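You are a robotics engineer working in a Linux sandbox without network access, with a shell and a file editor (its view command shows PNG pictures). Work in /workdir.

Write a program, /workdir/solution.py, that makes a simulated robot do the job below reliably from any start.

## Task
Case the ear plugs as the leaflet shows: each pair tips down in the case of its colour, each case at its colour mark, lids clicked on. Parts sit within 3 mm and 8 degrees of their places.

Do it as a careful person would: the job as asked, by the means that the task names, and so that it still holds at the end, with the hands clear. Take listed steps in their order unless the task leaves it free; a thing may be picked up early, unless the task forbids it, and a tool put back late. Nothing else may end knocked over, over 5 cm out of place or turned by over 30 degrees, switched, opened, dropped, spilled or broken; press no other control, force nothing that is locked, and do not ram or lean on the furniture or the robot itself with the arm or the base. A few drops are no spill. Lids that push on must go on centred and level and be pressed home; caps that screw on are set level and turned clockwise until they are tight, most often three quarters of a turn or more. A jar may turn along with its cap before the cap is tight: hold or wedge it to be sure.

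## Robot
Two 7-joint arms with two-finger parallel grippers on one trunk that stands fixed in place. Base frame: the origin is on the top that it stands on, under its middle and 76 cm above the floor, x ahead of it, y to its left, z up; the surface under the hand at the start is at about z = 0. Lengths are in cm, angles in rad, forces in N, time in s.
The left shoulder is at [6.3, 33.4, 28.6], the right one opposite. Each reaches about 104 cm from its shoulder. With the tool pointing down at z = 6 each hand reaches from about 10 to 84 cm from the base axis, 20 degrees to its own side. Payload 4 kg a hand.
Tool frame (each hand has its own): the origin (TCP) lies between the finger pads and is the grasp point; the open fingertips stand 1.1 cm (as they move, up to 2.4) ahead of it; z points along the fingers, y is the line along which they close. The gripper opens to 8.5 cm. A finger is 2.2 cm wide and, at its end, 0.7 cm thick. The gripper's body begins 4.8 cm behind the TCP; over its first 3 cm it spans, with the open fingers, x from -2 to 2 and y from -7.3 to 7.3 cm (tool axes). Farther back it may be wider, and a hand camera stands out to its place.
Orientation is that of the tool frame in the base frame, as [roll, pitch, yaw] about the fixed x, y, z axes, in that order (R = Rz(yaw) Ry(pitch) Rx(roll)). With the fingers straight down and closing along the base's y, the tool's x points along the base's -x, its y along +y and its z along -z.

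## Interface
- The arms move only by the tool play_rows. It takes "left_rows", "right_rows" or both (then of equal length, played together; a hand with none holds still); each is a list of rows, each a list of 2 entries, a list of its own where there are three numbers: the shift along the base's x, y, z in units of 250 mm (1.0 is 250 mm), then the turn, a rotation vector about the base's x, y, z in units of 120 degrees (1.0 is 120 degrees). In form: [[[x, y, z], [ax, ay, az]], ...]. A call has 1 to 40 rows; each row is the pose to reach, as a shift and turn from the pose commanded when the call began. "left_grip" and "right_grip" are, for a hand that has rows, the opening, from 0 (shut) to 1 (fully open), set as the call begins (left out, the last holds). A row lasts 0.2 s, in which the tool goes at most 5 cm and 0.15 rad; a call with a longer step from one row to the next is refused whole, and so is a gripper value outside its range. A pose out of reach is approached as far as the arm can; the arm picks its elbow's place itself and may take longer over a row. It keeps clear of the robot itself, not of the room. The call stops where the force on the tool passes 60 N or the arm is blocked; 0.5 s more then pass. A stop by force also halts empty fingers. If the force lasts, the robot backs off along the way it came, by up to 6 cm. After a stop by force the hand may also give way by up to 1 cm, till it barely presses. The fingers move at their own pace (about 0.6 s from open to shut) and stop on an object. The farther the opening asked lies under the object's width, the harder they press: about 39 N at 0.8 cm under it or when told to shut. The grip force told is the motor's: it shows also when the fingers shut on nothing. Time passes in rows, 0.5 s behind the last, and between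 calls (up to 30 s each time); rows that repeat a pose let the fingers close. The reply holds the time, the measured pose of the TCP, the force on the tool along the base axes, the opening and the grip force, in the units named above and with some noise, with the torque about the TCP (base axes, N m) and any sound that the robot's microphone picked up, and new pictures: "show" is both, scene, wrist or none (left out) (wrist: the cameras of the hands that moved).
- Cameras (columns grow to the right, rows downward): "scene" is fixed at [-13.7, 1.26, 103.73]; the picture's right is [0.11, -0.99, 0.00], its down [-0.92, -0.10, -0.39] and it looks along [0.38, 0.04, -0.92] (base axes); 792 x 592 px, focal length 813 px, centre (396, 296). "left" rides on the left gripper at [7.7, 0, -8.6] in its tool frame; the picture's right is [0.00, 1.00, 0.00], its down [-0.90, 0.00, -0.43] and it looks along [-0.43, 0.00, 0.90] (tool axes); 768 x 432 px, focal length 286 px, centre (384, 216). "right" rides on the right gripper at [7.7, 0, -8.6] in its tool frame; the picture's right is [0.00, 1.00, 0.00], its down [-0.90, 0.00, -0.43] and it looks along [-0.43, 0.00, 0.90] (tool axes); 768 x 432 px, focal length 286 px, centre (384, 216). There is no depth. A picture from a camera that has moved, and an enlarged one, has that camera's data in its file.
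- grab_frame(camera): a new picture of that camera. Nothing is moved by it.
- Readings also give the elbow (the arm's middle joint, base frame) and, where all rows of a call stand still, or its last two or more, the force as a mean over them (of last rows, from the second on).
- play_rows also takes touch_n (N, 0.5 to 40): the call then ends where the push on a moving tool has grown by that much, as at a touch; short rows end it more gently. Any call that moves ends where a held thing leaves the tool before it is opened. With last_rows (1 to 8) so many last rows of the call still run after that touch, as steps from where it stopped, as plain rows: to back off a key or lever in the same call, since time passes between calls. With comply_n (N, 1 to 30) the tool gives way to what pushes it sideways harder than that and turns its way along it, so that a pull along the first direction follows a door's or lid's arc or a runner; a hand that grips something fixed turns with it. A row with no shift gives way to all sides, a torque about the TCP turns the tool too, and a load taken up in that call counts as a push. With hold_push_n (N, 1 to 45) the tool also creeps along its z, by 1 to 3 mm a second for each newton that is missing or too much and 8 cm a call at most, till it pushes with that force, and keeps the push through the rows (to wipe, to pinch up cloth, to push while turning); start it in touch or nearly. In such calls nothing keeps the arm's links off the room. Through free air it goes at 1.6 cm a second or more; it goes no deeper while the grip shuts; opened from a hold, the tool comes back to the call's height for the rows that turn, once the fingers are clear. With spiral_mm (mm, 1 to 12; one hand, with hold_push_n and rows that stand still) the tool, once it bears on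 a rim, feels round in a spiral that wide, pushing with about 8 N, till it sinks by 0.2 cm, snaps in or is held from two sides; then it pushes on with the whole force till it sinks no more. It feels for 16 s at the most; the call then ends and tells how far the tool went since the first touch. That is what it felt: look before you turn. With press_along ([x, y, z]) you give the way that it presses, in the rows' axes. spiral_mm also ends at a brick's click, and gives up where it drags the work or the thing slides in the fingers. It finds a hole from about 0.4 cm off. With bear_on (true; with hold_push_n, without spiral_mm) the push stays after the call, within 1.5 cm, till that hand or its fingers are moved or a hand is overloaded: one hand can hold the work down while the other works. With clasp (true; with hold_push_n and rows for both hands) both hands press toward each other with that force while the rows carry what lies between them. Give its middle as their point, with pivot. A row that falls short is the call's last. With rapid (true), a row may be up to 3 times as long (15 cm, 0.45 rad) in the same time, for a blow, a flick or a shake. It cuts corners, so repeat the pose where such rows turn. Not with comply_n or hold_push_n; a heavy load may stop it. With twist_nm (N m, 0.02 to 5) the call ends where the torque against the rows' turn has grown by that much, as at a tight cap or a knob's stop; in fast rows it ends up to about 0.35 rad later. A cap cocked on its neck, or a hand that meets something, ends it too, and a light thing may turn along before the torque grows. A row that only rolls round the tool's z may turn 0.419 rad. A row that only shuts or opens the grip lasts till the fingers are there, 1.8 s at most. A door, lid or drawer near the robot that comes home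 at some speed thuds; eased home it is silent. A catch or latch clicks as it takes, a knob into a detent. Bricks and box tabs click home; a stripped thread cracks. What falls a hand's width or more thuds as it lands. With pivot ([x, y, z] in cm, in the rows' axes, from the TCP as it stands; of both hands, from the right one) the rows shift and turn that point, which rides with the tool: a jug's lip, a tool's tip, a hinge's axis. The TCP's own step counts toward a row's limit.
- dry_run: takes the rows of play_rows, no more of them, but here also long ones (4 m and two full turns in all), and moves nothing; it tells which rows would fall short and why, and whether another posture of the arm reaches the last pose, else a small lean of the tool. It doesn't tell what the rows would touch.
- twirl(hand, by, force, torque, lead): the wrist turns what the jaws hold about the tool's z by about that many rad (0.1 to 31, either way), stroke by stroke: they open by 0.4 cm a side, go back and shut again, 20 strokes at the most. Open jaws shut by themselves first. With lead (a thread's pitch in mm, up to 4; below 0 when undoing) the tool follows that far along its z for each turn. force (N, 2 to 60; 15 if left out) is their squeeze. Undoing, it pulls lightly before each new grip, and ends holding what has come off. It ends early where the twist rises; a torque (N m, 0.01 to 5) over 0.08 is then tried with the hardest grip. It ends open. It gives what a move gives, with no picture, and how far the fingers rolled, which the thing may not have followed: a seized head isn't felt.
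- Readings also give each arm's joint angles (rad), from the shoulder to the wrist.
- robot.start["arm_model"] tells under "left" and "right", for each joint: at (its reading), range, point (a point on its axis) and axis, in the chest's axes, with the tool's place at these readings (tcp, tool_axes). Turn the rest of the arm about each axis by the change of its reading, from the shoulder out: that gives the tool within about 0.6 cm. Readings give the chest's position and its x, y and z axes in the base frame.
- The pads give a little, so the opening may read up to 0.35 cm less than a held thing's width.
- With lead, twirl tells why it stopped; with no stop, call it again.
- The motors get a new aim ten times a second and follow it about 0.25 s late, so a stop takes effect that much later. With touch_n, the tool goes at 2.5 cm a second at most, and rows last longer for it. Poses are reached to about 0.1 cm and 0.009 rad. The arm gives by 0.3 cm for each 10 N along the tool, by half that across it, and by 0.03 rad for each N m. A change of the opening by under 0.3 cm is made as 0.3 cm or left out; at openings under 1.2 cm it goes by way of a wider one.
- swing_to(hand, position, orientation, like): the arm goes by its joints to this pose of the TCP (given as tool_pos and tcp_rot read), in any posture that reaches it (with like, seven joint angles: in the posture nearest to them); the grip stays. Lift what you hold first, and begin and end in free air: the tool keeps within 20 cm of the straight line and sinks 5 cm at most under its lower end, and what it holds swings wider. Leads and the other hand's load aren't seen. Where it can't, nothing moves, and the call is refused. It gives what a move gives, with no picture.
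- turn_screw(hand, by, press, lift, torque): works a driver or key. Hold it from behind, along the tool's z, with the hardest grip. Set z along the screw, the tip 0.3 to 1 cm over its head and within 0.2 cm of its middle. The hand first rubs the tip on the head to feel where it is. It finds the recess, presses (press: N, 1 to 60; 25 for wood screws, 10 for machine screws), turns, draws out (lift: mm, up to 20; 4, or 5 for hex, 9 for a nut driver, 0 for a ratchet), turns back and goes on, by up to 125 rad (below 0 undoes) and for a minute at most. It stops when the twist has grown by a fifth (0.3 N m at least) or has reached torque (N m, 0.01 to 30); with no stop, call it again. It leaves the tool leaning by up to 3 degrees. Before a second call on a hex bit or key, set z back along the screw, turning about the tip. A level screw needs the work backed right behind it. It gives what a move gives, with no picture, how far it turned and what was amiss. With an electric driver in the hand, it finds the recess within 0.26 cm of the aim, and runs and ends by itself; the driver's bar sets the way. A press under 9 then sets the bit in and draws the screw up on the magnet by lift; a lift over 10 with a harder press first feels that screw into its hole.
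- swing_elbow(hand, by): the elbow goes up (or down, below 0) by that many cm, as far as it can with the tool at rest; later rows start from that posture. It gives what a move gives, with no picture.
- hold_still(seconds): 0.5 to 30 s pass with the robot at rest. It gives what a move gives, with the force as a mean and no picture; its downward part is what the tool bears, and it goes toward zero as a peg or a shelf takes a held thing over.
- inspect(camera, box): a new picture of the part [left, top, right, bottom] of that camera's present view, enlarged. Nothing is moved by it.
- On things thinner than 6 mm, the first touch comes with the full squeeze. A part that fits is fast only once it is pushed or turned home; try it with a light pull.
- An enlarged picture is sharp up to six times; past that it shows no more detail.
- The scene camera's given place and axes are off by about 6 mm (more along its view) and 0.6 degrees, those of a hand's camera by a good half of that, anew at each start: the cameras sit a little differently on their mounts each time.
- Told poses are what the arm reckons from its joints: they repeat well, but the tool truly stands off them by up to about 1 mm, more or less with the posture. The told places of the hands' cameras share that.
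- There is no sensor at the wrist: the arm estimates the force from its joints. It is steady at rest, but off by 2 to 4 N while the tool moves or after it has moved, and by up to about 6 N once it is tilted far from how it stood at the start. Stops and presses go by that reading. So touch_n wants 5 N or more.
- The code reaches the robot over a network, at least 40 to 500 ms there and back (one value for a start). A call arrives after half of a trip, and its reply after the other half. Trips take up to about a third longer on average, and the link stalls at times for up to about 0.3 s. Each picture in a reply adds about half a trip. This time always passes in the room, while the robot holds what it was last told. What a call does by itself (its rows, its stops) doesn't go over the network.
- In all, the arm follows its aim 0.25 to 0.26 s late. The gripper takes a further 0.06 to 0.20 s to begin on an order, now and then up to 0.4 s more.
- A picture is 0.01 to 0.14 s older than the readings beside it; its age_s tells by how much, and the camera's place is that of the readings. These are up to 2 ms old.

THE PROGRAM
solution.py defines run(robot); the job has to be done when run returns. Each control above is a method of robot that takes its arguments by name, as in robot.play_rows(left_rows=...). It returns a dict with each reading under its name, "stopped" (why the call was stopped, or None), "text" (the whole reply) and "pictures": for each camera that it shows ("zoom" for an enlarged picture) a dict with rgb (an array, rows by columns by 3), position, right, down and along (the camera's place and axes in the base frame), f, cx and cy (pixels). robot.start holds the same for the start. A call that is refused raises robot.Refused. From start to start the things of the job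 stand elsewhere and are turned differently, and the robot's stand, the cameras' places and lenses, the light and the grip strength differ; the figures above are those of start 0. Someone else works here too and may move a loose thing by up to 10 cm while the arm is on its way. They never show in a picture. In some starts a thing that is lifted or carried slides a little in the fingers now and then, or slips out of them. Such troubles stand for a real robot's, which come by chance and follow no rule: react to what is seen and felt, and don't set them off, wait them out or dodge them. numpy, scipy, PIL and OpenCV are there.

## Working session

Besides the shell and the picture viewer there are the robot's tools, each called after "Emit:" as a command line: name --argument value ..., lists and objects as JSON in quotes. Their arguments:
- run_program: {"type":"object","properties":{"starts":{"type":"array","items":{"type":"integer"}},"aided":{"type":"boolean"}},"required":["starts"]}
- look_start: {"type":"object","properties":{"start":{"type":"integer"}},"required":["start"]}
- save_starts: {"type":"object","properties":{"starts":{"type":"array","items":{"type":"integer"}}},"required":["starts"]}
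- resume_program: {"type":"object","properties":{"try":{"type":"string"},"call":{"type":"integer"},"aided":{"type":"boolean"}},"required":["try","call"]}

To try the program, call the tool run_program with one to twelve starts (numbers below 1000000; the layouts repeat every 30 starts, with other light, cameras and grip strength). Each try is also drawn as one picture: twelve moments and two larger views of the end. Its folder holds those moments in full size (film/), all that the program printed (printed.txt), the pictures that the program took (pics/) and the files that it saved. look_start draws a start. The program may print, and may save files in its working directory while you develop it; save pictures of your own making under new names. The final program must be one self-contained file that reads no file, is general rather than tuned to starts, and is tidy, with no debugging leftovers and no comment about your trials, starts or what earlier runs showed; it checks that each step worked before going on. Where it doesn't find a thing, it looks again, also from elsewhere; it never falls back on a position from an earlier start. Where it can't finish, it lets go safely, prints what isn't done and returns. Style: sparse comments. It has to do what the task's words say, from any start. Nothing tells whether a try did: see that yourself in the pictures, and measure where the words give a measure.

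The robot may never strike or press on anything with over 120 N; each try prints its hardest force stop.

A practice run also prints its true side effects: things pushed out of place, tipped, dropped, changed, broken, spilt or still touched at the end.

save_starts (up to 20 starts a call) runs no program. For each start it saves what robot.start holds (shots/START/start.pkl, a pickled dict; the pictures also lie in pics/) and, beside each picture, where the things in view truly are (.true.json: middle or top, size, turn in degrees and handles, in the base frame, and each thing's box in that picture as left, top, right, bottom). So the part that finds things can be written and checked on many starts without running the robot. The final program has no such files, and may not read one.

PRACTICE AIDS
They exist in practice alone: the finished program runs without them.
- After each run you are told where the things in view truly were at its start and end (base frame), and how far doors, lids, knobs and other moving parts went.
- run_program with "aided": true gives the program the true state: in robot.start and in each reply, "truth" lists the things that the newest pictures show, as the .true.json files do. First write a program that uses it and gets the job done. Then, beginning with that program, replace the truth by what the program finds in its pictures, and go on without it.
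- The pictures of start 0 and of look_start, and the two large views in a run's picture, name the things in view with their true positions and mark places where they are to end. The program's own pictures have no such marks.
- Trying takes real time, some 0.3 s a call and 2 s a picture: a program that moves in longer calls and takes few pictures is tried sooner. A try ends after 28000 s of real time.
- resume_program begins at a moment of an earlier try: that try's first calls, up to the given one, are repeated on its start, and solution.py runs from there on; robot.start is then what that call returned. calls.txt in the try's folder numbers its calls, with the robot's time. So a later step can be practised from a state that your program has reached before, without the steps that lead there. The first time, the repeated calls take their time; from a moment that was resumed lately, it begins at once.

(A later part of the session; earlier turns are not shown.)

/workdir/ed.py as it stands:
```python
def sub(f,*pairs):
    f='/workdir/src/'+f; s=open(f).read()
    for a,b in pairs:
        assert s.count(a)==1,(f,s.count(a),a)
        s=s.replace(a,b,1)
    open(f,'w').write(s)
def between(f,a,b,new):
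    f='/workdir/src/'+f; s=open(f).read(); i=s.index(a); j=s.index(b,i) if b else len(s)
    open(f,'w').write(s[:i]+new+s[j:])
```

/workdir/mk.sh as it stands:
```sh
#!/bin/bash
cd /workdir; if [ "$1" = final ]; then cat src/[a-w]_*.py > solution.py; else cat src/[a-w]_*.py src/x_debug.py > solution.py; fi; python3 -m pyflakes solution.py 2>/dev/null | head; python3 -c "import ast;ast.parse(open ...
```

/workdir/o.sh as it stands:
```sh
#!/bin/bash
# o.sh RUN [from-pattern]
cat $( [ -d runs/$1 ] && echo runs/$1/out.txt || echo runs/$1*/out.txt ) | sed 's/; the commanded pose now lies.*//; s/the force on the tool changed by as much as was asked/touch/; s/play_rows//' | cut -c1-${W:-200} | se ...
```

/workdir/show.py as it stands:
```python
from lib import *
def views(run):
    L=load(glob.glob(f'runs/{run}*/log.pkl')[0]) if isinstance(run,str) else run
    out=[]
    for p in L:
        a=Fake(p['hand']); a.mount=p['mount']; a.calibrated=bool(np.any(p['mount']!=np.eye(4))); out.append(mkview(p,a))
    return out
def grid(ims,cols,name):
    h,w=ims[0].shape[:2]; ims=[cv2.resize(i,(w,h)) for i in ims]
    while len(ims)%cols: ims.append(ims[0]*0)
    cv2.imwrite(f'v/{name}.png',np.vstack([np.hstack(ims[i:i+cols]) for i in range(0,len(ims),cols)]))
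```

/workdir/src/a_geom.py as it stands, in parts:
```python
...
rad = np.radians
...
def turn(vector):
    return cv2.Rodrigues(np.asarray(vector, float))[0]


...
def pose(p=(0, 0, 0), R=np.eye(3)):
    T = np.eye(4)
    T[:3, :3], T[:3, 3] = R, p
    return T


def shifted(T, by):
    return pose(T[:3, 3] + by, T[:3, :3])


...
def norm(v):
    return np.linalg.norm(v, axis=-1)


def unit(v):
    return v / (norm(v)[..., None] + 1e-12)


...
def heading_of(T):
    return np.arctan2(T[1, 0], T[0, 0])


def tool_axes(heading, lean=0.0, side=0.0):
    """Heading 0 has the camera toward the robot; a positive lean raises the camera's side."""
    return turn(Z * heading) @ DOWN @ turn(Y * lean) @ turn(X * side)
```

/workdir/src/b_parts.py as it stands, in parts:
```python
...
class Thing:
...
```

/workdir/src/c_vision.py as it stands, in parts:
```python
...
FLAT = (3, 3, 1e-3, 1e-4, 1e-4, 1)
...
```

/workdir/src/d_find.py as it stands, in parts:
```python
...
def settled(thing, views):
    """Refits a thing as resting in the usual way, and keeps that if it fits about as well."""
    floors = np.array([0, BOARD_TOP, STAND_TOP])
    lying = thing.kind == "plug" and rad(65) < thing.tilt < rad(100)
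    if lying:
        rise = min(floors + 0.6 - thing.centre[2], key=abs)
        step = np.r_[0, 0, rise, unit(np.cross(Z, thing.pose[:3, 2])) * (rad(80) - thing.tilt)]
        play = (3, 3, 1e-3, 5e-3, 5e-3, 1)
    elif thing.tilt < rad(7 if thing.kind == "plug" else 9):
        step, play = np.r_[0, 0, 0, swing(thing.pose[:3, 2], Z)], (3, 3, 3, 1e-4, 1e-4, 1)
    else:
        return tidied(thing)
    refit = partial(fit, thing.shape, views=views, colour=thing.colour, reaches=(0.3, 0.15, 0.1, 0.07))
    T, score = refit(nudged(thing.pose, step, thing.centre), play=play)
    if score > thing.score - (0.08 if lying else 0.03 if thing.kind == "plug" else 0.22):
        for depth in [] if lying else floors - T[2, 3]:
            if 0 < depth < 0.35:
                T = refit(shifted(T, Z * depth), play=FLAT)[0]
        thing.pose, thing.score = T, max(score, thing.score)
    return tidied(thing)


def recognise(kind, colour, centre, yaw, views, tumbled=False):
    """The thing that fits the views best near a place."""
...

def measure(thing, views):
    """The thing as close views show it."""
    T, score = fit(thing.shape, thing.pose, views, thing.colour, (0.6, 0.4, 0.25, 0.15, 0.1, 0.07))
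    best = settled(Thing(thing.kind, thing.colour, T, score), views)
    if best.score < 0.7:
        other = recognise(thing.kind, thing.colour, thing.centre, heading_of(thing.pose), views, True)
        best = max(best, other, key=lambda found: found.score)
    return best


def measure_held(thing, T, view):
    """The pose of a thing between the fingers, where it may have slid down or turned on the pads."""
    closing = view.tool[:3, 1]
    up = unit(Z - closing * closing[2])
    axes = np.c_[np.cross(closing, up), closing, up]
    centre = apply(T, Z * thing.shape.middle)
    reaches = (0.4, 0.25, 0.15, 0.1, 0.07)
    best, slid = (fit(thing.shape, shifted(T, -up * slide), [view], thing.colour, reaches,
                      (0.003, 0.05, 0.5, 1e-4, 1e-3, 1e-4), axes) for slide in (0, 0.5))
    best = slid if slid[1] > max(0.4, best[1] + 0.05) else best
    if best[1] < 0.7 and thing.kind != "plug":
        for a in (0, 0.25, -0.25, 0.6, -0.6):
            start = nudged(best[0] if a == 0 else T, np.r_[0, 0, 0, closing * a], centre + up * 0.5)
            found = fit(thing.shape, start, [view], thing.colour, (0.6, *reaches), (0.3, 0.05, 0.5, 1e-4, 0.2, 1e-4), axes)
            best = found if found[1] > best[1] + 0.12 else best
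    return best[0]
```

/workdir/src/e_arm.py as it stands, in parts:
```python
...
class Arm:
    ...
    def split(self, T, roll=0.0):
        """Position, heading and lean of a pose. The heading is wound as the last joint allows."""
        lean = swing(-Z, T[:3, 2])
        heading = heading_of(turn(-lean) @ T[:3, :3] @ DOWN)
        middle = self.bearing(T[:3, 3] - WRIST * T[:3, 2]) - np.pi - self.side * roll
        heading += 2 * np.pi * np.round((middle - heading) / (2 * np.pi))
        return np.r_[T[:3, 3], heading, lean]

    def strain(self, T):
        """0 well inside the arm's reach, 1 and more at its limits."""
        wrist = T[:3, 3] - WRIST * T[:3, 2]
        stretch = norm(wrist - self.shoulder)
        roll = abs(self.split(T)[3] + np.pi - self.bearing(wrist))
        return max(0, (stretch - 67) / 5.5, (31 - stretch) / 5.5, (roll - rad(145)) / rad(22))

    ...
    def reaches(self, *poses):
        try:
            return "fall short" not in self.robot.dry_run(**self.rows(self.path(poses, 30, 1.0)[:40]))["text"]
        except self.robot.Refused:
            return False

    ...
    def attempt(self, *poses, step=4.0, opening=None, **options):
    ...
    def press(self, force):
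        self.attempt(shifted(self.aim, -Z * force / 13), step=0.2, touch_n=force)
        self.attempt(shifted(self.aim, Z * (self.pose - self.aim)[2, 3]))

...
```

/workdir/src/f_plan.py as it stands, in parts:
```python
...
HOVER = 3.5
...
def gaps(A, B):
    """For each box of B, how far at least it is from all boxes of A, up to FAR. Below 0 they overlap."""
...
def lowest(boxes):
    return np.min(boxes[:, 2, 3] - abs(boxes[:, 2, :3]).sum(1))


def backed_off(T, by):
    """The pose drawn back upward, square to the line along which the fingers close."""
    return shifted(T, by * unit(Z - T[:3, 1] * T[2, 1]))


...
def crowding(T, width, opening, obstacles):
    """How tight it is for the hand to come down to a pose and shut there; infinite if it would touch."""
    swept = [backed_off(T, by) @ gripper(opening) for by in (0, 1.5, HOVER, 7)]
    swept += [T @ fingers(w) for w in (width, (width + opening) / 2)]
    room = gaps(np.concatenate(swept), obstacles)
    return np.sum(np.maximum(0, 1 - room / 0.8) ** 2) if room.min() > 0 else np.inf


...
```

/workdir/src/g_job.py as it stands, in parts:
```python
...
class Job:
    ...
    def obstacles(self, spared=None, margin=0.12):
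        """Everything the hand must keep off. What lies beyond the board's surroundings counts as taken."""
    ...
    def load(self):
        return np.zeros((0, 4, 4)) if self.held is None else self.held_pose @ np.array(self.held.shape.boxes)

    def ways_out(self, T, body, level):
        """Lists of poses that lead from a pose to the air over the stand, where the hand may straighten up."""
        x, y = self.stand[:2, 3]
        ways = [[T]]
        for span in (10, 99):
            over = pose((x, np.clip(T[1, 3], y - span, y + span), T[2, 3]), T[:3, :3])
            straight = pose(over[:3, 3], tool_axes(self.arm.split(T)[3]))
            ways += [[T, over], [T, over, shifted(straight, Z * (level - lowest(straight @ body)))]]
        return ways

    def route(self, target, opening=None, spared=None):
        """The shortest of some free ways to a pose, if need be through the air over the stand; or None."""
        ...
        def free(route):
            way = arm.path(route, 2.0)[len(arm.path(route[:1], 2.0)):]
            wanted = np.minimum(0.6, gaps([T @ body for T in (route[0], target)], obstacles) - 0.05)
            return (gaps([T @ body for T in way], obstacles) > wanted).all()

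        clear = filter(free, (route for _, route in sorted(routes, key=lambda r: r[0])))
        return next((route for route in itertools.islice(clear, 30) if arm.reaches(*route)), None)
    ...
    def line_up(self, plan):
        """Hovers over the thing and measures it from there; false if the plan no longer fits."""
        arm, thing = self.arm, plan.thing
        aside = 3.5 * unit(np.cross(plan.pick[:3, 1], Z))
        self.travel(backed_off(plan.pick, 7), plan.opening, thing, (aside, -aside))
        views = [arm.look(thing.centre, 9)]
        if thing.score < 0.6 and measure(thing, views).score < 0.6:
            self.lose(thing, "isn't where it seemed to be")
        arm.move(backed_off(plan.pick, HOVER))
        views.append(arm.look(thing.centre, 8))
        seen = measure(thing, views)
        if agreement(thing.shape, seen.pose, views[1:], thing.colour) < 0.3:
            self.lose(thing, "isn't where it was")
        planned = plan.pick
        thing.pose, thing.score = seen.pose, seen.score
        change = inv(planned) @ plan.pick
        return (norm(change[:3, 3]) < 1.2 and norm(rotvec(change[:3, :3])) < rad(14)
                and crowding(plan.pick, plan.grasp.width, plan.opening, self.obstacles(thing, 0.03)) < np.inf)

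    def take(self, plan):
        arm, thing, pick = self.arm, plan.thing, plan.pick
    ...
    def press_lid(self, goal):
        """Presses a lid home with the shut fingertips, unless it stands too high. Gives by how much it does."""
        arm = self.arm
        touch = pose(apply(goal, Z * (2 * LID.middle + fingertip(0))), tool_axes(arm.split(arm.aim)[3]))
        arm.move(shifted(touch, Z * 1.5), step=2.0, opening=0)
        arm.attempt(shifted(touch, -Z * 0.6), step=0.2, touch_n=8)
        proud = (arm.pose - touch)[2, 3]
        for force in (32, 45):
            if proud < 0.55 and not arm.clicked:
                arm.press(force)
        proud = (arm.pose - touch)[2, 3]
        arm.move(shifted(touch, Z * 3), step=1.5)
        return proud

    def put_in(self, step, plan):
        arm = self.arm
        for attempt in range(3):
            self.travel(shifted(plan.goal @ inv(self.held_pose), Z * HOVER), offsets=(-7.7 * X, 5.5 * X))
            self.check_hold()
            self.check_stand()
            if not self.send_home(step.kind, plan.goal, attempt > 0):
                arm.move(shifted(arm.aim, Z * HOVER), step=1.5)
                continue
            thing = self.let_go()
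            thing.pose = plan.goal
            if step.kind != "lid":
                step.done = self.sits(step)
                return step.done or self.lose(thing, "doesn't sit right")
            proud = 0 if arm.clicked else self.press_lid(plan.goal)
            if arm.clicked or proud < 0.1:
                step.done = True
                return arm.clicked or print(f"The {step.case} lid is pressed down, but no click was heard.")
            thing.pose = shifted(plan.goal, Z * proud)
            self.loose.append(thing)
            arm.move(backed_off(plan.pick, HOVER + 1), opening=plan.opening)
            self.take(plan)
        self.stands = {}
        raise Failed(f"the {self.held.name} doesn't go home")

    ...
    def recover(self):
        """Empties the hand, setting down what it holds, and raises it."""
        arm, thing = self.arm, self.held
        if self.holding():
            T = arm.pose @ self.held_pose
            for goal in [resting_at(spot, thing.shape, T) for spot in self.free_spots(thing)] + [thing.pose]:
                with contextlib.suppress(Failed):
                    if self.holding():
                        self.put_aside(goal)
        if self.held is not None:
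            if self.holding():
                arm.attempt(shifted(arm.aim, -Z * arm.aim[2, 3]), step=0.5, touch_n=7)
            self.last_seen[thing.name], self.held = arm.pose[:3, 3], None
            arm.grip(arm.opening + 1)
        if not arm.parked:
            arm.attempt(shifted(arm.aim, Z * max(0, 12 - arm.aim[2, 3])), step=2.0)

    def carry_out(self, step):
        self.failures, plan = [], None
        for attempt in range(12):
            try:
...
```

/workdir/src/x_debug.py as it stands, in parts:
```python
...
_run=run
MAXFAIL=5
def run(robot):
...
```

View /workdir/runs/027_start1/film.png

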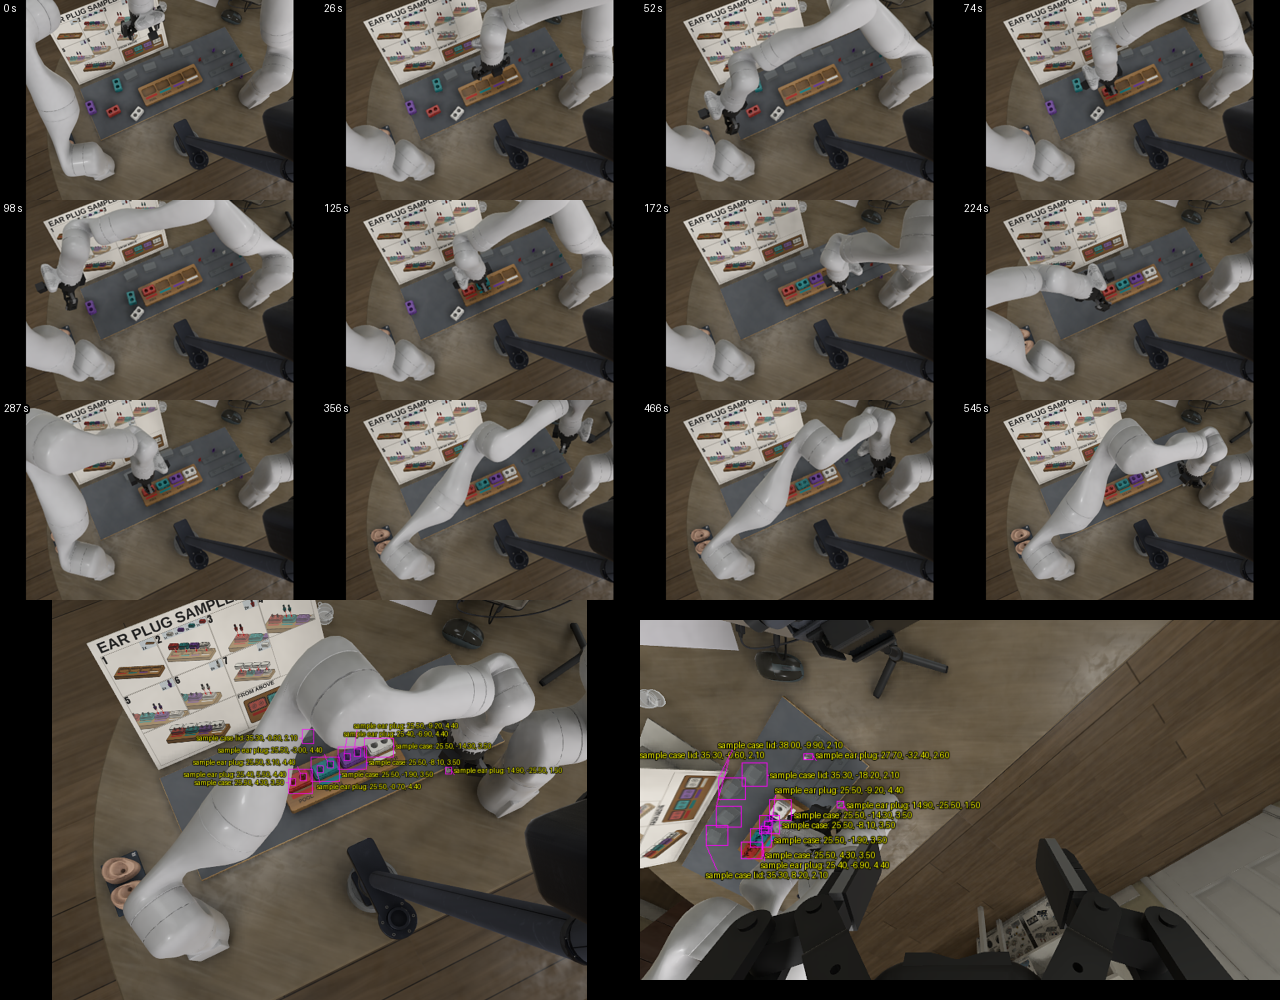

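```bash
cd /workdir && W=210 ./o.sh 027_start8 'purple plug' | awk -F'[][ ]' '$2>=385 && $2<=675' | grep -v "stand \[" | sed -E 's/(dry_run).*fall short: row[0-9, ]*\(row [0-9]+: ([^;]*);.*/\1 \2/' | sed -E 's/^\[([0-9]+) [0-9]+s\] +/\1 /' | awk '{k=$0; sub(/^[0-9]+ /,"",k); if(k==p){n++} else {if(n)print "   x" n+1; n=0; print}; p=k}' | head -50;  W=170 ./o.sh 027_start27 'white plug' | head -9
```

```text
385 . dry_run joint 4 at its end (1 is at the shoulder)
   x12
399 plan right direct cost 8.2 open 2.0 at [ 24.8 -42.2   0.6] head -272>-45 lean 31>50
400 . dry_run joint 4 at its end (1 is at the shoulder)
   x11
416 seen purple plug [ 24.83 -42.1    0.6 ] tilt 80 sc 0.98 | err [0.03 0.1  0.  ] ttilt 79 dyaw 0.0
422 . dry_run joint 4 at its end (1 is at the shoulder)
   x90
512 FAIL there is no free way w 0.53
513 . dry_run joint 4 at its end (1 is at the shoulder)
   x90
605 held purple plug [ 24.84 -42.11   4.09] tilt 80 sc 0.86 | err [ 0.04  0.09 -0.01] ttilt 80 dyaw 0.0 moved [ 0.01 -0.   -0.02] w 0.53
614 plan right direct cost 6.7 open 2.0 at [ 24.8 -42.1   0.6] head -92>-225 lean 31>50
620 seen purple plug [ 24.77 -42.12   0.6 ] tilt 80 sc 0.85 | err [ 0.07  0.08 -0.  ] ttilt 79 dyaw 0.0
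620 replan
623 . dry_run joint 4 at its end (1 is at the shoulder)
   x2
629 plan right ASIDE cost 3.5 open 2.7 at [ 24.8 -42.1   0.6] head -94>-90 lean 20>20
635 seen purple plug [ 24.74 -42.14   0.6 ] tilt 80 sc 0.80 | err [ 0.04  0.06 -0.  ] ttilt 79 dyaw 0.0
642 held purple plug [33.47 15.98  4.78] tilt 80 sc 0.58 | err [-0.03 -0.02 -0.32] ttilt 79 dyaw 0.0 moved [-0.02  0.   -0.23] w 0.99
650 plan right direct cost 4.1 open 2.0 at [33.5 16.   1.6] head -90>-225 lean 30>50
656 seen purple plug [33.51 16.03  1.5 ] tilt 80 sc 0.88 | err [ 0.01  0.03 -0.  ] ttilt 79 dyaw 0.0
664 held purple plug [22.81 -9.32  8.45] tilt 0 sc 0.53 | err [ 0.01 -0.02 -0.05] ttilt 2 dyaw 0.0 moved [0.   0.   0.02] w 0.53
668 home True -0.05 off [0.01 0.03]
671 sits True [0.03 0.07] purple plug [30.48 -9.29  4.4 ] tilt 0 sc 0.87 | err [-0.02 -0.09  0.  ] ttilt 0 dyaw 0.0
671 == white plug
674 plan right direct cost 1.4 open 2.0 at [ 29.3 -37.4   2.4] head -180>-90 lean 10>10
[341 467s] == white plug
[344 467s]   plan left direct cost 1.2 open 2.0 at [ 32.7 -33.9   2.4] head -270>-270 lean 10>10
[350 480s]   seen white plug [ 32.69 -33.9    2.4 ] tilt 0 sc 0.91 | err [-0.01  0.   -0.  ] ttilt 0 dyaw 0.0
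[358 490s]   held white plug [ 17.8  -13.07   7.98] tilt 0 sc 0.42 | err [-0.    0.03 -0.32] ttilt 0 dyaw 0.0 moved [-0.   -0.   -0.27] w 0.53
[359 490s]   stand [0.01 0.02] 0.86
[362 497s]   lower short -0.04 off [ 0.01 -0.03] stand [24.28 -4.94]
[362 497s]   home True -0.04 off [ 0.01 -0.03]
[365 500s]   sits True [-0.08 -0.03] white plug [ 25.5  -13.09   4.4 ] tilt 0 sc 0.94 | err [-0.    0.01 -0.  ] ttilt 0 dyaw 0.0
[365 500s] == white plug
```

```bash
cd /workdir && cat > t15.py <<'E'
from dbg import *
from multiprocessing import Pool
cv2.setNumThreads(1)
def one(f):
    L=load(f); out=[]
    for k in range(len(L)-1):
        if L[k]['name']==L[k+1]['name']=='line_up' and L[k+1]['call']-L[k]['call']==2 and np.allclose(L[k]['thing'][2],L[k+1]['thing'][2]):
            vs=views(L[k:k+2]); th=Thing(*L[k]['thing']); m=measure(th,vs); t,e,dt,dy=cmp(m,L[k]['truth']+L[k+1]['truth'])
            if t and norm(e)<2: out.append((f[5:16],L[k]['call'],th.kind if t['tilt']<45 else 'lying',t['tilt'],*e,dt,dy,m.score,cmp(th,L[k]['truth']+L[k+1]['truth'])[1][2]))
    return out
with Pool(2) as p: R=sum(p.map(one,sorted(glob.glob('runs/02[267]*/log.pkl'))),[])
for kind in('case','lid','plug','lying'):
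    A=np.array([r[4:] for r in R if r[2]==kind]); print(kind,len(A),'rms',np.sqrt((A**2).mean(0)).round(2))
    for r in R:
        if r[2]==kind and (abs(r[7])>3 or max(map(abs,r[4:7]))>.22): print('  ',r[:4],np.round(r[4:],2))
E
python3 t15.py | grep -v "^  " ; cat > e1.py <<'E'
from ed import *
between('d_find.py','def measure(thing','def measure_held','''def measure(thing, views):
    """The thing as close views show it. They tell its height poorly, so one that stood upright keeps it if it can."""
    refit = partial(fit, thing.shape, thing.pose, views, thing.colour, (0.6, 0.4, 0.25, 0.15, 0.1, 0.07))
    best = settled(Thing(thing.kind, thing.colour, *refit()), views)
    if thing.tilt < rad(1):
        level = Thing(thing.kind, thing.colour, *refit(FLAT))
        best = level if level.score > max(0.75, best.score - 0.08) else best
    if best.score < 0.7:
        other = recognise(thing.kind, thing.colour, thing.centre, heading_of(thing.pose), views, True)
        best = max(best, other, key=lambda found: found.score)
    return best


''')
sub('d_find.py',('if score > thing.score - (0.08 if lying else 0.03 if thing.kind == "plug" else 0.22):','if score > thing.score - (0.08 if thing.kind == "plug" else 0.22):'))
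E
python3 e1.py; python3 t15.py
```

```text
case 73 rms [0.05 0.05 0.04 0.12 0.33 0.9  0.05]
lid 65 rms [0.05 0.05 0.04 1.31 0.32 0.95 0.1 ]
plug 117 rms [0.09 0.06 0.09 1.48 0.   0.93 0.07]
lying 24 rms [0.1  0.07 0.03 1.71 0.03 0.88 0.35]
case 73 rms [0.06 0.06 0.03 0.12 0.32 0.89 0.05]
lid 65 rms [0.05 0.05 0.04 1.31 0.32 0.94 0.1 ]
   ('022_start12', 500, 'lid', 0) [-0.04  0.04 -0.15 10.56  0.72  0.89  0.13]
plug 117 rms [0.07 0.06 0.07 0.   0.   0.91 0.07]
lying 24 rms [0.1  0.07 0.03 1.71 0.03 0.88 0.35]
   ('022_start27', 268, 'lying', 81) [ 0.23 -0.01  0.   -0.95  0.    0.9  -0.22]
   ('026_start27', 264, 'lying', 85) [ 0.23  0.02 -0.   -4.98  0.    0.9  -0.24]
   ('027_start27', 276, 'lying', 84) [ 0.15  0.03 -0.   -3.98  0.    0.84 -0.  ]
```

```bash
cd /workdir && cat > e1.py <<'E'
from ed import *
sub('d_find.py',('if score > thing.score - (0.08 if thing.kind == "plug" else 0.22):','if score > thing.score - (0.2 if thing.kind == "lid" else 0.08):'),
('elif thing.tilt < rad(7 if thing.kind == "plug" else 9):','elif thing.tilt < rad(12 if thing.kind == "lid" else 7):'))
sub('g_job.py',
('''        ways = [[T]]
        for span in (10, 99):
            over = pose((x, np.clip(T[1, 3], y - span, y + span), T[2, 3]), T[:3, :3])
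            straight = pose(over[:3, 3], tool_axes(self.arm.split(T)[3]))
            ways += [[T, over], [T, over, shifted(straight, Z * (level - lowest(straight @ body)))]]
        return ways
''','''
        def straight(S):
            S = pose(S[:3, 3], tool_axes(self.arm.split(T)[3]))
            return shifted(S, Z * (level - lowest(S @ body)))

        ways = [[T], [T, straight(T)]]
        for span in (10, 99):
            over = pose((x, np.clip(T[1, 3], y - span, y + span), T[2, 3]), T[:3, :3])
            ways += [[T, over], [T, over, straight(over)]]
        return ways
'''),
('''            wanted = np.minimum(0.6, gaps([T @ body for T in (route[0], target)], obstacles) - 0.05)
            return (gaps([T @ body for T in way], obstacles) > wanted).all()
''','''            wanted = np.minimum(0.6, gaps([T @ body for T in (route[0], target)], obstacles) - 0.05)
            return (all(arm.strain(T) < 1.25 for T in way[::3])
                    and (gaps([T @ body for T in way], obstacles) > wanted).all())
'''),
('''                and crowding(plan.pick, plan.grasp.width, plan.opening, self.obstacles(thing, 0.03)) < np.inf)
''','''                and crowding(plan.pick, plan.grasp.width, plan.opening, self.obstacles(thing, 0.03)) < np.inf
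                and arm.reaches(backed_off(plan.pick, HOVER), plan.pick, shifted(plan.pick, Z * 5)))
'''),
('''        if not arm.parked:
            arm.attempt(shifted(arm.aim, Z * max(0, 12 - arm.aim[2, 3])), step=2.0)
''','''        if not arm.parked:
            up = shifted(arm.aim, Z * max(0, 12 - arm.aim[2, 3]))
            inward = np.cross(Z, unit(self.stand[:3, 3] - up[:3, 3]))
            leaning = (pose(up[:3, 3], turn(inward * a) @ up[:3, :3]) for a in (0, 0.15, 0.3, -0.15))
            arm.attempt(next(filter(arm.reaches, leaning), up), step=2.0)
'''),
('''            proud = 0 if arm.clicked else self.press_lid(plan.goal)
            if arm.clicked or proud < 0.1:
''','''            proud = self.press_lid(plan.goal)
            if proud < (0.3 if arm.clicked else 0.1):
'''),
('''        for force in (32, 45):
            if proud < 0.55 and not arm.clicked:
                arm.press(force)
''','''        if proud < 0.55:
            arm.press(32)
            if not arm.clicked:
                arm.press(45)
'''))
sub('x_debug.py',('MAXFAIL=5','MAXFAIL=9'))
E
python3 e1.py; ./mk.sh; rm -rf runs/*/pics; W=150 ./o.sh 027_start1 'purple plug' | awk -F'[][ ]' '$2<=450' | grep -v "stand \[" | cut -c1-150 | head -24
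```

```text
1551 solution.py
[323 368s] == purple plug
[326 368s]   plan left direct cost 1.2 open 2.0 at [ 30.6 -28.9   2.4] head -360>-270 lean 0>0
[332 378s]   seen purple plug [ 30.54 -28.86   2.45] tilt 0 sc 0.99 | err [-0.06  0.04  0.05] ttilt 0 dyaw 0.0
[336 384s]     .  [[-1.9, 0.4, 1.1]] ['stopped in row 4 (left hand): the held thing left the tool; the commanded pose is now the measured one']
[336 384s]   FAIL the left arm didn't get there: stopped in row 4 (left hand): the held thing left the tool; the commanded pose is now the measured on
[363 404s]   seen clear lid [35.33 -0.65  2.12] tilt 0 sc 0.76 | err [ 0.03 -0.05  0.02] ttilt 0 dyaw -0.1
[363 404s]   seen clear lid [35.32  8.15  2.1 ] tilt 0 sc 0.94 | err [ 0.02 -0.05 -0.  ] ttilt 0 dyaw -0.2
[363 404s] stock pp0.89 pp0.88 wp0.89 wp0.84 cl0.83 cl0.79 cl0.46 cl0.82 cl0.81 cl0.45 leaflet [17.1 14. ]
[366 404s]   plan left direct cost 1.1 open 2.0 at [ 30.7 -29.    2.4] head -180>-270 lean 0>0
[372 419s]   seen purple plug [ 30.71 -28.87   2.33] tilt 2 sc 0.99 | err [ 0.01  0.03 -0.07] ttilt 0 dyaw 0.0
[379 427s]     .  [[0.3, 0.5, 0.6]] ['stopped in row 7 (left hand): the held thing left the tool; the commanded pose is now the measured one']
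[379 427s]   FAIL the left arm didn't get there: stopped in row 7 (left hand): the held thing left the tool; the commanded pose is now the measured on
[406 446s] stock pp0.94 pp0.84 wp0.83 wp0.83 cl0.85 cl0.84 cl0.76 cl0.45 cl0.81 cl0.45 leaflet [17.1 14. ]
[407 446s]     . dry_run [None] ["left hand would fall short: row 5, 6 (row 5: the arm would meet the robot's body; short by 7.1 cm and 0.017 rad; no 
[408 446s]     . dry_run [None] ["left hand would fall short: row 4, 5, 6 (row 4: the arm would meet the robot's body; short by 0.5 cm and 0.052 rad; 
[409 446s]     . dry_run [None] ["left hand would fall short: row 5, 6 (row 5: the arm would meet the robot's body; short by 7.1 cm and 0.035 rad; no 
[412 446s]   plan left direct cost 1.9 open 2.0 at [ 15.  -33.9   1.5] head -150>-90 lean 20>20
[418 462s]   seen purple plug [ 15.01 -33.82   1.54] tilt 0 sc 0.91 | err [0.11 0.08 0.04] ttilt 0 dyaw 0.0
[426 471s]   held purple plug [17.75 -6.92  8.25] tilt 0 sc 0.64 | err [ 0.05  0.08 -0.05] ttilt 1 dyaw 0.0 moved [-0.02 -0.   -0.09] w 0.51
[430 477s]   home True -0.01 off [ 0.01 -0.03]
[433 479s]   sits True [-0.01  0.17] purple plug [25.48 -6.96  4.4 ] tilt 0 sc 0.89 | err [ 0.08 -0.06  0.  ] ttilt 0 dyaw 0.0
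[433 479s] == purple plug
[436 479s]   plan left direct cost 2.4 open 2.0 at [ 27.3 -23.6   3.3] head -235>-270 lean 15>40
[442 490s]   seen purple plug [ 27.34 -23.54   3.34] tilt 58 sc 0.95 | err [ 0.04 -0.04 -0.06] ttilt 55 dyaw 0.0
```

Emit:
run_program --starts '[1,6,9,10,11,12]' --aided true

```text
start 1: the program ran to its end; ended at 623 s after 578 calls; force stops 0; side effects: none; picture: runs/028_start1/film.png
truly, at the start (base frame, cm): sample case middle [24.1, 20.8, 2.1], turned 93.0 degrees; sample ear plug middle [21.3, -32.4, 2.6], turned -90.0 degrees; sample ear plug middle [29.2, -21.4, 2.4], turned 79.0 degrees; sample case middle [33.8, 15.0, 2.1], turned 172.0 degrees; sample ear plug middle [14.7, -21.9, 1.5], turned 66.0 degrees; sample ear plug middle [23.3, -38.2, 2.4], turned -106.0 degrees; sample case middle [29.4, 28.5, 2.1], turned 178.0 degrees; sample ear plug middle [14.9, -33.9, 1.5], turned -3.0 degrees; sample ear plug middle [30.6, -28.9, 2.4], turned -11.0 degrees; sample case middle [19.0, 12.5, 2.1], turned -63.0 degrees; sample ear plug middle [14.9, -25.5, 1.5], turned -40.0 degrees; sample ear plug middle [27.7, -32.4, 2.6], turned -90.0 degrees; sample case lid middle [35.3, 8.2, 2.1], turned -86.0 degrees; sample case lid middle [35.3, -0.6, 2.1], turned -96.0 degrees; sample case lid middle [38.0, -9.9, 2.1], turned -95.0 degrees; sample case lid middle [35.3, -18.2, 2.1], turned -92.0 degrees
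truly, at the end (base frame, cm): sample case middle [25.5, 4.3, 3.5], turned 90.0 degrees; sample ear plug middle [25.5, 3.1, 4.4], turned -102.0 degrees; sample ear plug middle [25.5, 5.4, 4.4], turned 105.0 degrees; sample case middle [25.5, -1.9, 3.5], turned 90.0 degrees; sample ear plug middle [25.5, -0.7, 4.4], turned 47.0 degrees; sample ear plug middle [25.5, -3.0, 4.4], turned -58.0 degrees; sample case middle [25.6, -8.2, 3.5], turned 90.0 degrees; sample ear plug middle [25.5, -9.3, 4.4], turned -107.0 degrees; sample ear plug middle [25.6, -7.0, 4.4], turned 74.0 degrees; sample case middle [25.5, -14.3, 3.5], turned -90.0 degrees; sample ear plug middle [25.5, -13.2, 4.4], turned -68.0 degrees; sample ear plug middle [25.5, -15.5, 4.4], turned -101.0 degrees; sample case lid middle [25.6, -8.2, 5.3], turned -90.0 degrees; sample case lid middle [25.5, 4.3, 5.3], turned -90.0 degrees; sample case lid middle [25.5, -14.4, 5.4], turned -90.0 degrees; sample case lid middle [25.5, -1.8, 5.4], turned -90.0 degrees
All done.

start 6: the program ran to its end; ended at 682 s after 553 calls; force stops 0; side effects: none; picture: runs/028_start6/film.png
truly, at the start (base frame, cm): sample case middle [24.3, 28.5, 2.1], turned -114.0 degrees; sample ear plug middle [24.7, -24.8, 2.4], turned 128.0 degrees; sample ear plug middle [27.7, -19.0, 2.6], turned -90.0 degrees; sample case middle [33.1, 21.6, 2.1], turned 13.0 degrees; sample ear plug middle [16.0, -18.9, 2.4], turned -94.0 degrees; sample ear plug middle [31.3, -34.8, 2.4], turned -154.0 degrees; sample case middle [30.1, 28.8, 2.1], turned -94.0 degrees; sample ear plug middle [14.4, -31.2, 1.5], turned -149.0 degrees; sample ear plug middle [33.5, -23.1, 2.4], turned 60.0 degrees; sample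 case middle [14.5, 15.1, 1.8], turned 151.0 degrees; sample ear plug middle [17.0, -23.0, 2.4], turned -91.0 degrees; sample ear plug middle [30.7, -27.3, 2.4], turned -180.0 degrees; sample case lid middle [35.3, 13.2, 2.1], turned -86.0 degrees; sample case lid middle [35.3, 4.4, 2.1], turned -96.0 degrees; sample case lid middle [35.3, -4.4, 2.1], turned -87.0 degrees; sample case lid middle [35.3, -13.2, 2.1], turned -92.0 degrees
truly, at the end (base frame, cm): sample case middle [25.5, 9.3, 3.5], turned -90.0 degrees; sample ear plug middle [25.4, 10.5, 4.4], turned -155.0 degrees; sample ear plug middle [25.5, 8.2, 4.4], turned -103.0 degrees; sample case middle [25.5, 3.1, 3.5], turned 90.0 degrees; sample ear plug middle [25.5, 4.3, 4.4], turned -79.0 degrees; sample ear plug middle [25.5, 2.0, 4.4], turned -165.0 degrees; sample case middle [25.5, -3.1, 3.5], turned -90.0 degrees; sample ear plug middle [25.5, -4.3, 4.4], turned 106.0 degrees; sample ear plug middle [25.5, -2.0, 4.4], turned 50.0 degrees; sample case middle [25.5, -9.3, 3.5], turned 90.0 degrees; sample ear plug middle [25.5, -8.2, 4.4], turned -103.0 degrees; sample ear plug middle [25.5, -10.5, 4.4], turned -80.0 degrees; sample case lid middle [25.5, 3.1, 5.3], turned -90.0 degrees; sample case lid middle [25.5, -3.1, 5.4], turned -90.0 degrees; sample case lid middle [25.5, 9.3, 5.3], turned -90.0 degrees; sample case lid middle [25.5, -9.3, 5.3], turned -90.0 degrees
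All done.

start 9: the program ran to its end; ended at 653 s after 542 calls; force stops 0; side effects: none; picture: runs/028_start9/film.png
truly, at the start (base frame, cm): sample case middle [19.3, 25.7, 2.1], turned -81.0 degrees; sample ear plug middle [24.4, -32.4, 2.4], turned -165.0 degrees; sample ear plug middle [29.6, -24.8, 2.4], turned 66.0 degrees; sample case middle [28.2, 12.4, 2.1], turned -76.0 degrees; sample ear plug middle [21.3, -24.0, 2.6], turned -90.0 degrees; sample ear plug middle [30.8, -39.9, 2.4], turned -49.0 degrees; sample case middle [33.8, 29.5, 2.1], turned 71.0 degrees; sample ear plug middle [17.3, -34.3, 2.4], turned -40.0 degrees; sample ear plug middle [27.7, -28.2, 2.6], turned -90.0 degrees; sample case middle [19.1, 14.9, 2.1], turned -147.0 degrees; sample ear plug middle [18.9, -29.5, 2.4], turned -115.0 degrees; sample ear plug middle [30.3, -31.6, 2.4], turned 58.0 degrees; sample case lid middle [35.3, 8.2, 2.1], turned -86.0 degrees; sample case lid middle [35.3, -0.6, 2.1], turned -96.0 degrees; sample case lid middle [35.3, -9.4, 2.1], turned -87.0 degrees; sample case lid middle [37.3, -17.7, 2.1], turned 91.0 degrees
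truly, at the end (base frame, cm): sample case middle [25.5, 4.3, 3.5], turned -90.0 degrees; sample ear plug middle [25.5, 5.4, 4.4], turned -76.0 degrees; sample ear plug middle [25.5, 3.1, 4.4], turned 74.0 degrees; sample case middle [25.5, -2.0, 3.5], turned -90.0 degrees; sample ear plug middle [25.5, -3.1, 4.4], turned -101.0 degrees; sample ear plug middle [25.5, -0.8, 4.4], turned -79.0 degrees; sample case middle [25.5, -8.1, 3.5], turned 90.0 degrees; sample ear plug middle [25.5, -7.0, 4.4], turned -115.0 degrees; sample ear plug middle [25.5, -9.3, 4.4], turned -95.0 degrees; sample case middle [25.5, -14.4, 3.5], turned -90.0 degrees; sample ear plug middle [25.5, -15.5, 4.4], turned -113.0 degrees; sample ear plug middle [25.5, -13.2, 4.4], turned -29.0 degrees; sample case lid middle [25.5, -14.4, 5.4], turned -90.0 degrees; sample case lid middle [25.5, 4.3, 5.3], turned -90.0 degrees; sample case lid middle [25.5, -2.0, 5.3], turned -90.0 degrees; sample case lid middle [25.5, -8.1, 5.3], turned 90.0 degrees
All done.

start 10: the program ran to its end; ended at 294 s after 300 calls; force stops 0; side effects: none; picture: runs/028_start10/film.png
truly, at the start (base frame, cm): sample case middle [26.6, 27.5, 2.1], turned 85.0 degrees; sample ear plug middle [23.2, -34.3, 2.4], turned -95.0 degrees; sample ear plug middle [30.3, -23.3, 2.4], turned -91.0 degrees; sample case middle [34.3, 17.4, 2.1], turned 64.0 degrees; sample ear plug middle [26.3, -21.2, 2.4], turned -21.0 degrees; sample ear plug middle [28.9, -39.8, 2.4], turned 59.0 degrees; sample case middle [34.6, 25.6, 2.1], turned -180.0 degrees; sample ear plug middle [21.2, -39.5, 2.4], turned -148.0 degrees; sample ear plug middle [36.6, -29.5, 2.4], turned 51.0 degrees; sample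 case middle [20.7, 22.9, 2.1], turned -112.0 degrees; sample ear plug middle [19.6, -25.4, 1.5], turned 148.0 degrees; sample ear plug middle [32.7, -32.4, 2.6], turned -90.0 degrees; sample case lid middle [40.3, 8.2, 2.1], turned -86.0 degrees; sample case lid middle [41.7, -0.6, 2.1], turned -156.0 degrees; sample case lid middle [40.3, -9.4, 2.1], turned -87.0 degrees; sample case lid middle [38.5, -18.1, 2.1], turned 143.0 degrees
truly, at the end (base frame, cm): sample case middle [28.9, 20.5, 2.1], turned 77.0 degrees; sample ear plug middle [23.2, -34.3, 2.4], turned -95.0 degrees; sample ear plug middle [30.3, -23.3, 2.4], turned -92.0 degrees; sample case middle [34.3, 17.4, 2.1], turned 64.0 degrees; sample ear plug middle [26.3, -21.2, 2.4], turned -21.0 degrees; sample case middle [34.6, 25.6, 2.1], turned -180.0 degrees; sample ear plug middle [21.2, -39.5, 2.4], turned -148.0 degrees; sample ear plug middle [36.6, -29.5, 2.4], turned 51.0 degrees; sample case middle [20.7, 22.9, 2.1], turned -112.0 degrees; sample ear plug middle [19.6, -25.4, 1.5], turned 148.0 degrees; sample case lid middle [40.3, 8.2, 2.1], turned -86.0 degrees; sample case lid middle [41.7, -0.6, 2.1], turned -156.0 degrees; sample case lid middle [40.3, -9.4, 2.1], turned -87.0 degrees; sample case lid middle [38.5, -18.1, 2.1], turned 143.0 degrees; demonstration ear block middle [26.5, 43.4, 2.1], turned -90.0 degrees; sampler leaflet middle [56.0, 8.5, 13.3], turned -90.0 degrees
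red case: the red case isn't where it was
red case: the red case can't be got at
red case: the red case can't be got at
red case: the red case can't be got at
red case: the red case can't be got at
red case: the red case can't be got at
red case: the red case can't be got at
red case: the red case can't be got at
red case: the red case can't be got at
red case: the red case can't be got at
CRASH

start 11: the program ran to its end; ended at 745 s after 640 calls; force stops 0; side effects: none; picture: runs/028_start11/film.png
truly, at the start (base frame, cm): sample case middle [29.0, 36.4, 2.1], turned 141.0 degrees; sample ear plug middle [21.3, -22.3, 2.4], turned -70.0 degrees; sample ear plug middle [32.7, -14.0, 2.6], turned -90.0 degrees; sample case middle [34.7, 24.5, 2.1], turned -98.0 degrees; sample ear plug middle [21.8, -15.4, 2.4], turned -15.0 degrees; sample ear plug middle [29.5, -29.3, 2.4], turned 73.0 degrees; sample case middle [35.1, 33.8, 2.1], turned -94.0 degrees; sample ear plug middle [26.6, -31.5, 1.5], turned 157.0 degrees; sample ear plug middle [36.0, -17.9, 2.4], turned -104.0 degrees; sample case middle [26.5, 26.8, 2.1], turned -63.0 degrees; sample ear plug middle [23.5, -18.9, 2.4], turned -93.0 degrees; sample ear plug middle [32.7, -22.4, 2.6], turned -90.0 degrees; sample case lid middle [40.3, 18.2, 2.1], turned -86.0 degrees; sample case lid middle [37.6, 11.3, 2.1], turned 175.0 degrees; sample case lid middle [38.7, -1.5, 2.1], turned 37.0 degrees; sample case lid middle [37.8, -10.9, 2.1], turned 74.0 degrees
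truly, at the end (base frame, cm): sample case middle [30.5, 14.3, 3.5], turned 90.0 degrees; sample ear plug middle [30.5, 15.5, 4.4], turned -75.0 degrees; sample ear plug middle [30.5, 13.2, 4.4], turned -80.0 degrees; sample case middle [30.5, 8.1, 3.5], turned -90.0 degrees; sample ear plug middle [30.5, 7.0, 4.4], turned -18.0 degrees; sample ear plug middle [30.5, 9.3, 4.4], turned 158.0 degrees; sample case middle [30.5, 1.9, 3.5], turned -90.0 degrees; sample ear plug middle [30.5, 3.1, 4.4], turned 155.0 degrees; sample ear plug middle [30.5, 0.8, 4.4], turned -18.0 degrees; sample case middle [30.5, -4.3, 3.5], turned -90.0 degrees; sample ear plug middle [30.5, -3.1, 4.4], turned -10.0 degrees; sample ear plug middle [30.5, -5.5, 4.4], turned -103.0 degrees; sample case lid middle [30.5, -4.3, 5.3], turned -90.0 degrees; sample case lid middle [30.5, 1.9, 5.4], turned 90.0 degrees; sample case lid middle [30.5, 14.3, 5.4], turned 90.0 degrees; sample case lid middle [30.5, 8.1, 5.4], turned 90.0 degrees
teal case: the teal case isn't where it was
white lid: the clear lid can't be got at
All done.

start 12: the program ran to its end; ended at 817 s after 737 calls; force stops 0; side effects: none; picture: runs/028_start12/film.png
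truly, at the start (base frame, cm): sample case middle [20.2, 38.2, 2.1], turned 106.0 degrees; sample ear plug middle [17.5, -22.5, 2.4], turned -159.0 degrees; sample ear plug middle [24.0, -14.7, 2.4], turned -86.0 degrees; sample case middle [28.2, 22.9, 2.1], turned -42.0 degrees; sample ear plug middle [14.0, -11.6, 0.6], turned 102.0 degrees; sample ear plug middle [31.4, -29.4, 2.4], turned -147.0 degrees; sample case middle [29.8, 37.4, 2.1], turned -122.0 degrees; sample ear plug middle [21.3, -26.6, 2.6], turned -90.0 degrees; sample ear plug middle [30.1, -20.5, 2.4], turned -138.0 degrees; sample case middle [14.5, 20.9, 1.8], turned -162.0 degrees; sample ear plug middle [17.9, -18.6, 2.4], turned 173.0 degrees; sample ear plug middle [33.5, -22.6, 2.4], turned -91.0 degrees; sample case lid middle [35.3, 18.2, 2.1], turned -86.0 degrees; sample case lid middle [35.3, 9.4, 2.1], turned -96.0 degrees; sample case lid middle [37.8, 0.3, 2.1], turned 94.0 degrees; sample case lid middle [38.6, -7.2, 2.1], turned 66.0 degrees
truly, at the end (base frame, cm): sample case middle [25.5, 14.2, 3.5], turned 90.0 degrees; sample ear plug middle [25.5, 13.1, 4.4], turned -88.0 degrees; sample ear plug middle [25.5, 15.4, 4.4], turned -72.0 degrees; sample case middle [25.5, 8.1, 3.5], turned -90.0 degrees; sample ear plug middle [25.5, 7.0, 4.4], turned 41.0 degrees; sample ear plug middle [25.5, 9.3, 4.4], turned -133.0 degrees; sample case middle [25.5, 1.9, 3.5], turned -90.0 degrees; sample ear plug middle [25.5, 0.8, 4.4], turned -114.0 degrees; sample ear plug middle [25.5, 3.1, 4.4], turned 137.0 degrees; sample case middle [25.5, -4.3, 3.5], turned -90.0 degrees; sample ear plug middle [25.6, -5.4, 4.4], turned -105.0 degrees; sample ear plug middle [25.6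, -3.1, 4.4], turned -91.0 degrees; sample case lid middle [25.5, 1.9, 5.3], turned -90.0 degrees; sample case lid middle [25.5, 14.2, 5.3], turned -90.0 degrees; sample case lid middle [25.5, -4.3, 5.3], turned 90.0 degrees; sample case lid middle [25.5, 8.1, 5.3], turned 90.0 degrees
truly, parts that move: right mouse button slides from 0 (shut) to 1 (open) mm: -0 at the start, -0 to -0 on the way, -0 at the end; mouse wheel turns from 0 (shut) to 360 (open) degrees: -0 at the start, -0 to -0 on the way, -0 at the end
red plug: the left arm didn't get there: stopped in row 5 (left hand): the held thing left the tool; the commanded pose is now the measured one
red plug: the left arm didn't get there: stopped in row 17 (left hand): the held thing left the tool; the commanded pose is now the measured one
red plug: the right arm didn't get there: stopped in row 12 (right hand): the held thing left the tool; the commanded pose is now the measured one
All done.
```

```bash
cd /workdir && rm -rf runs/*/pics; python3 sm.py 028 | cut -c1-150 | grep -v "can't be got at w 4.6\|w 8.51" | head -50; for s in 1 6 9 11; do echo "# $s"; W=100 ./o.sh 028_start$s 'red lid' | grep -E "==|lower|snap|press" | sed -E 's/^\[([0-9]+) [0-9]+s\] +//; s/off \[.*//; s/\. +\[\[.*\]\] \[.heard: snap.*/SNAP/' | tr '\n' ';' | sed 's/;==/\n/g'; echo; done
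```

```text
## 028_start1 [578 623s] cpu 73
 365 white plug: replan
## 028_start10 [300 294s] cpu 81
 60 red case: seen red case [26.65 27.37 2.1 ] tilt 0 sc 0.46 | err [-2.25 6.87 0. ] ttilt 0 dyaw 7.9
 60 red case: FAIL the red case isn't where it was w 4.72
 87 red case: FAIL the red case can't be got at w 8.52
 114 red case: FAIL the red case can't be got at w 8.52
 141 red case: FAIL the red case can't be got at w 8.52
 168 red case: FAIL the red case can't be got at w 8.52
 192 red case: FAIL the red case can't be got at w 8.52
 219 red case: FAIL the red case can't be got at w 8.52
 246 red case: FAIL the red case can't be got at w 8.52
 273 red case: FAIL the red case can't be got at w 8.52
 300 red case: FAIL the red case can't be got at w 8.52
 300 red case: ABORT
## 028_start11 [640 745s] cpu 65
 85 teal case: seen teal case [34.67 24.52 2.07] tilt 0 sc 0.48 | err [-5.53 -3.48 -0.03] ttilt 0 dyaw 6.0
 85 teal case: FAIL the teal case isn't where it was w 4.67
 551 white lid: FAIL the clear lid can't be got at w 0.0
## 028_start12 [737 817s] cpu 103
 215 red plug: .  [[0.0, 0.0, -0.5]] ['stopped in row 5 (left hand): the held thing left the tool
 215 red plug: FAIL the left arm didn't get there: stopped in row 5 (left hand): the held thing left the tool
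 257 red plug: .  [[0.3, -0.5, -0.3]] ['stopped in row 17 (left hand): the held thing left the tool
 257 red plug: FAIL the left arm didn't get there: stopped in row 17 (left hand): the held thing left the tool
 313 red plug: seen teal plug [ 14.03 -11.58 0.6 ] tilt 80 sc 0.46 | err [ 0.03 0.02 -0. ] ttilt 79 dyaw 0.0
 355 red plug: .  [[0.3, -1.3, -1.5]] ['stopped in row 12 (right hand): the held thing left the tool
 355 red plug: FAIL the right arm didn't get there: stopped in row 12 (right hand): the held thing left the tool
 630 red lid: home False 0.34 off [ 0.02 -0.02]
 664 teal lid: held clear lid [17.95 7.99 8.6 ] tilt 0 sc 0.97 | err [ 0.05 -0.21 0. ] ttilt 0 dyaw -0.2 moved [ 0.02 0. -0.26] w 3.19
 693 purple lid: held clear lid [17.87 1.77 8.91] tilt 0 sc 0.94 | err [-0.03 -0.23 0.11] ttilt 0 dyaw -0.2 moved [0.04 0. 0.1 ] w 3.19
 722 white lid: held clear lid [17.82 -4.41 8.93] tilt 0 sc 0.93 | err [ 0.02 -0.21 0.03] ttilt 1 dyaw -0.4 moved [ 0. -0. 0.1] w 3.19
## 028_start6 [553 682s] cpu 52
 145 white case: lower short 0.79 off [-0. -0.] stand [24.29 0.05]
 475 teal lid: home False 0.37 off [ 0. -0.04]
## 028_start9 [542 653s] cpu 63
 318 purple plug: held purple plug [17.87 -7.06 8.21] tilt 0 sc 0.60 | err [ 0.07 -0.26 0.01] ttilt 0 dyaw 0.0 moved [ 0.03 -0. 0.03] w 0.52
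# 1
== red lid;lower short 0.06 ;press 32 from z 8.90;SNAP;pressed True -0.10
 teal lid;lower short 0.32 ;press 15 from z 7.26;SNAP;press 32 from z 8.91;pressed True 0.03
 purple lid;lower short 0.27 ;press 15 from z 7.27;press 32 from z 8.92;SNAP;pressed True -0.08
 white lid;lower short 0.04 ;SNAP;press 32 from z 8.91;pressed True 0.04;
# 6
== red lid;lower short 0.30 ;press 15 from z 7.32;SNAP;press 32 from z 8.79;pressed True -0.09
 teal lid;lower short 0.40 ;press 15 from z 7.44;lower short 0.07 ;press 32 from z 8.92;SNAP;pressed True -0.06
 purple lid;lower short 0.08 ;SNAP;press 32 from z 8.93;pressed True 0.04
 white lid;lower short 0.04 ;press 32 from z 8.91;SNAP;pressed True -0.06;
# 9
== red lid;lower short 0.06 ;press 32 from z 8.89;SNAP;pressed True -0.08
 teal lid;lower short 0.11 ;press 32 from z 8.91;SNAP;pressed True -0.07
 purple lid;lower short 0.09 ;press 32 from z 8.91;SNAP;pressed True -0.07
 white lid;lower short 0.04 ;SNAP;press 32 from z 8.91;pressed True 0.03;
# 11
== red lid;lower short 0.05 ;SNAP;press 32 from z 8.90;pressed True 0.04
 teal lid;lower short 0.05 ;SNAP;press 32 from z 8.91;pressed True 0.04
 purple lid;lower short 0.28 ;press 15 from z 7.29;SNAP;press 32 from z 8.91;pressed True 0.04
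 white lid;lower short 0.16 ;press 32 from z 8.86;SNAP;pressed True -0.15;
```

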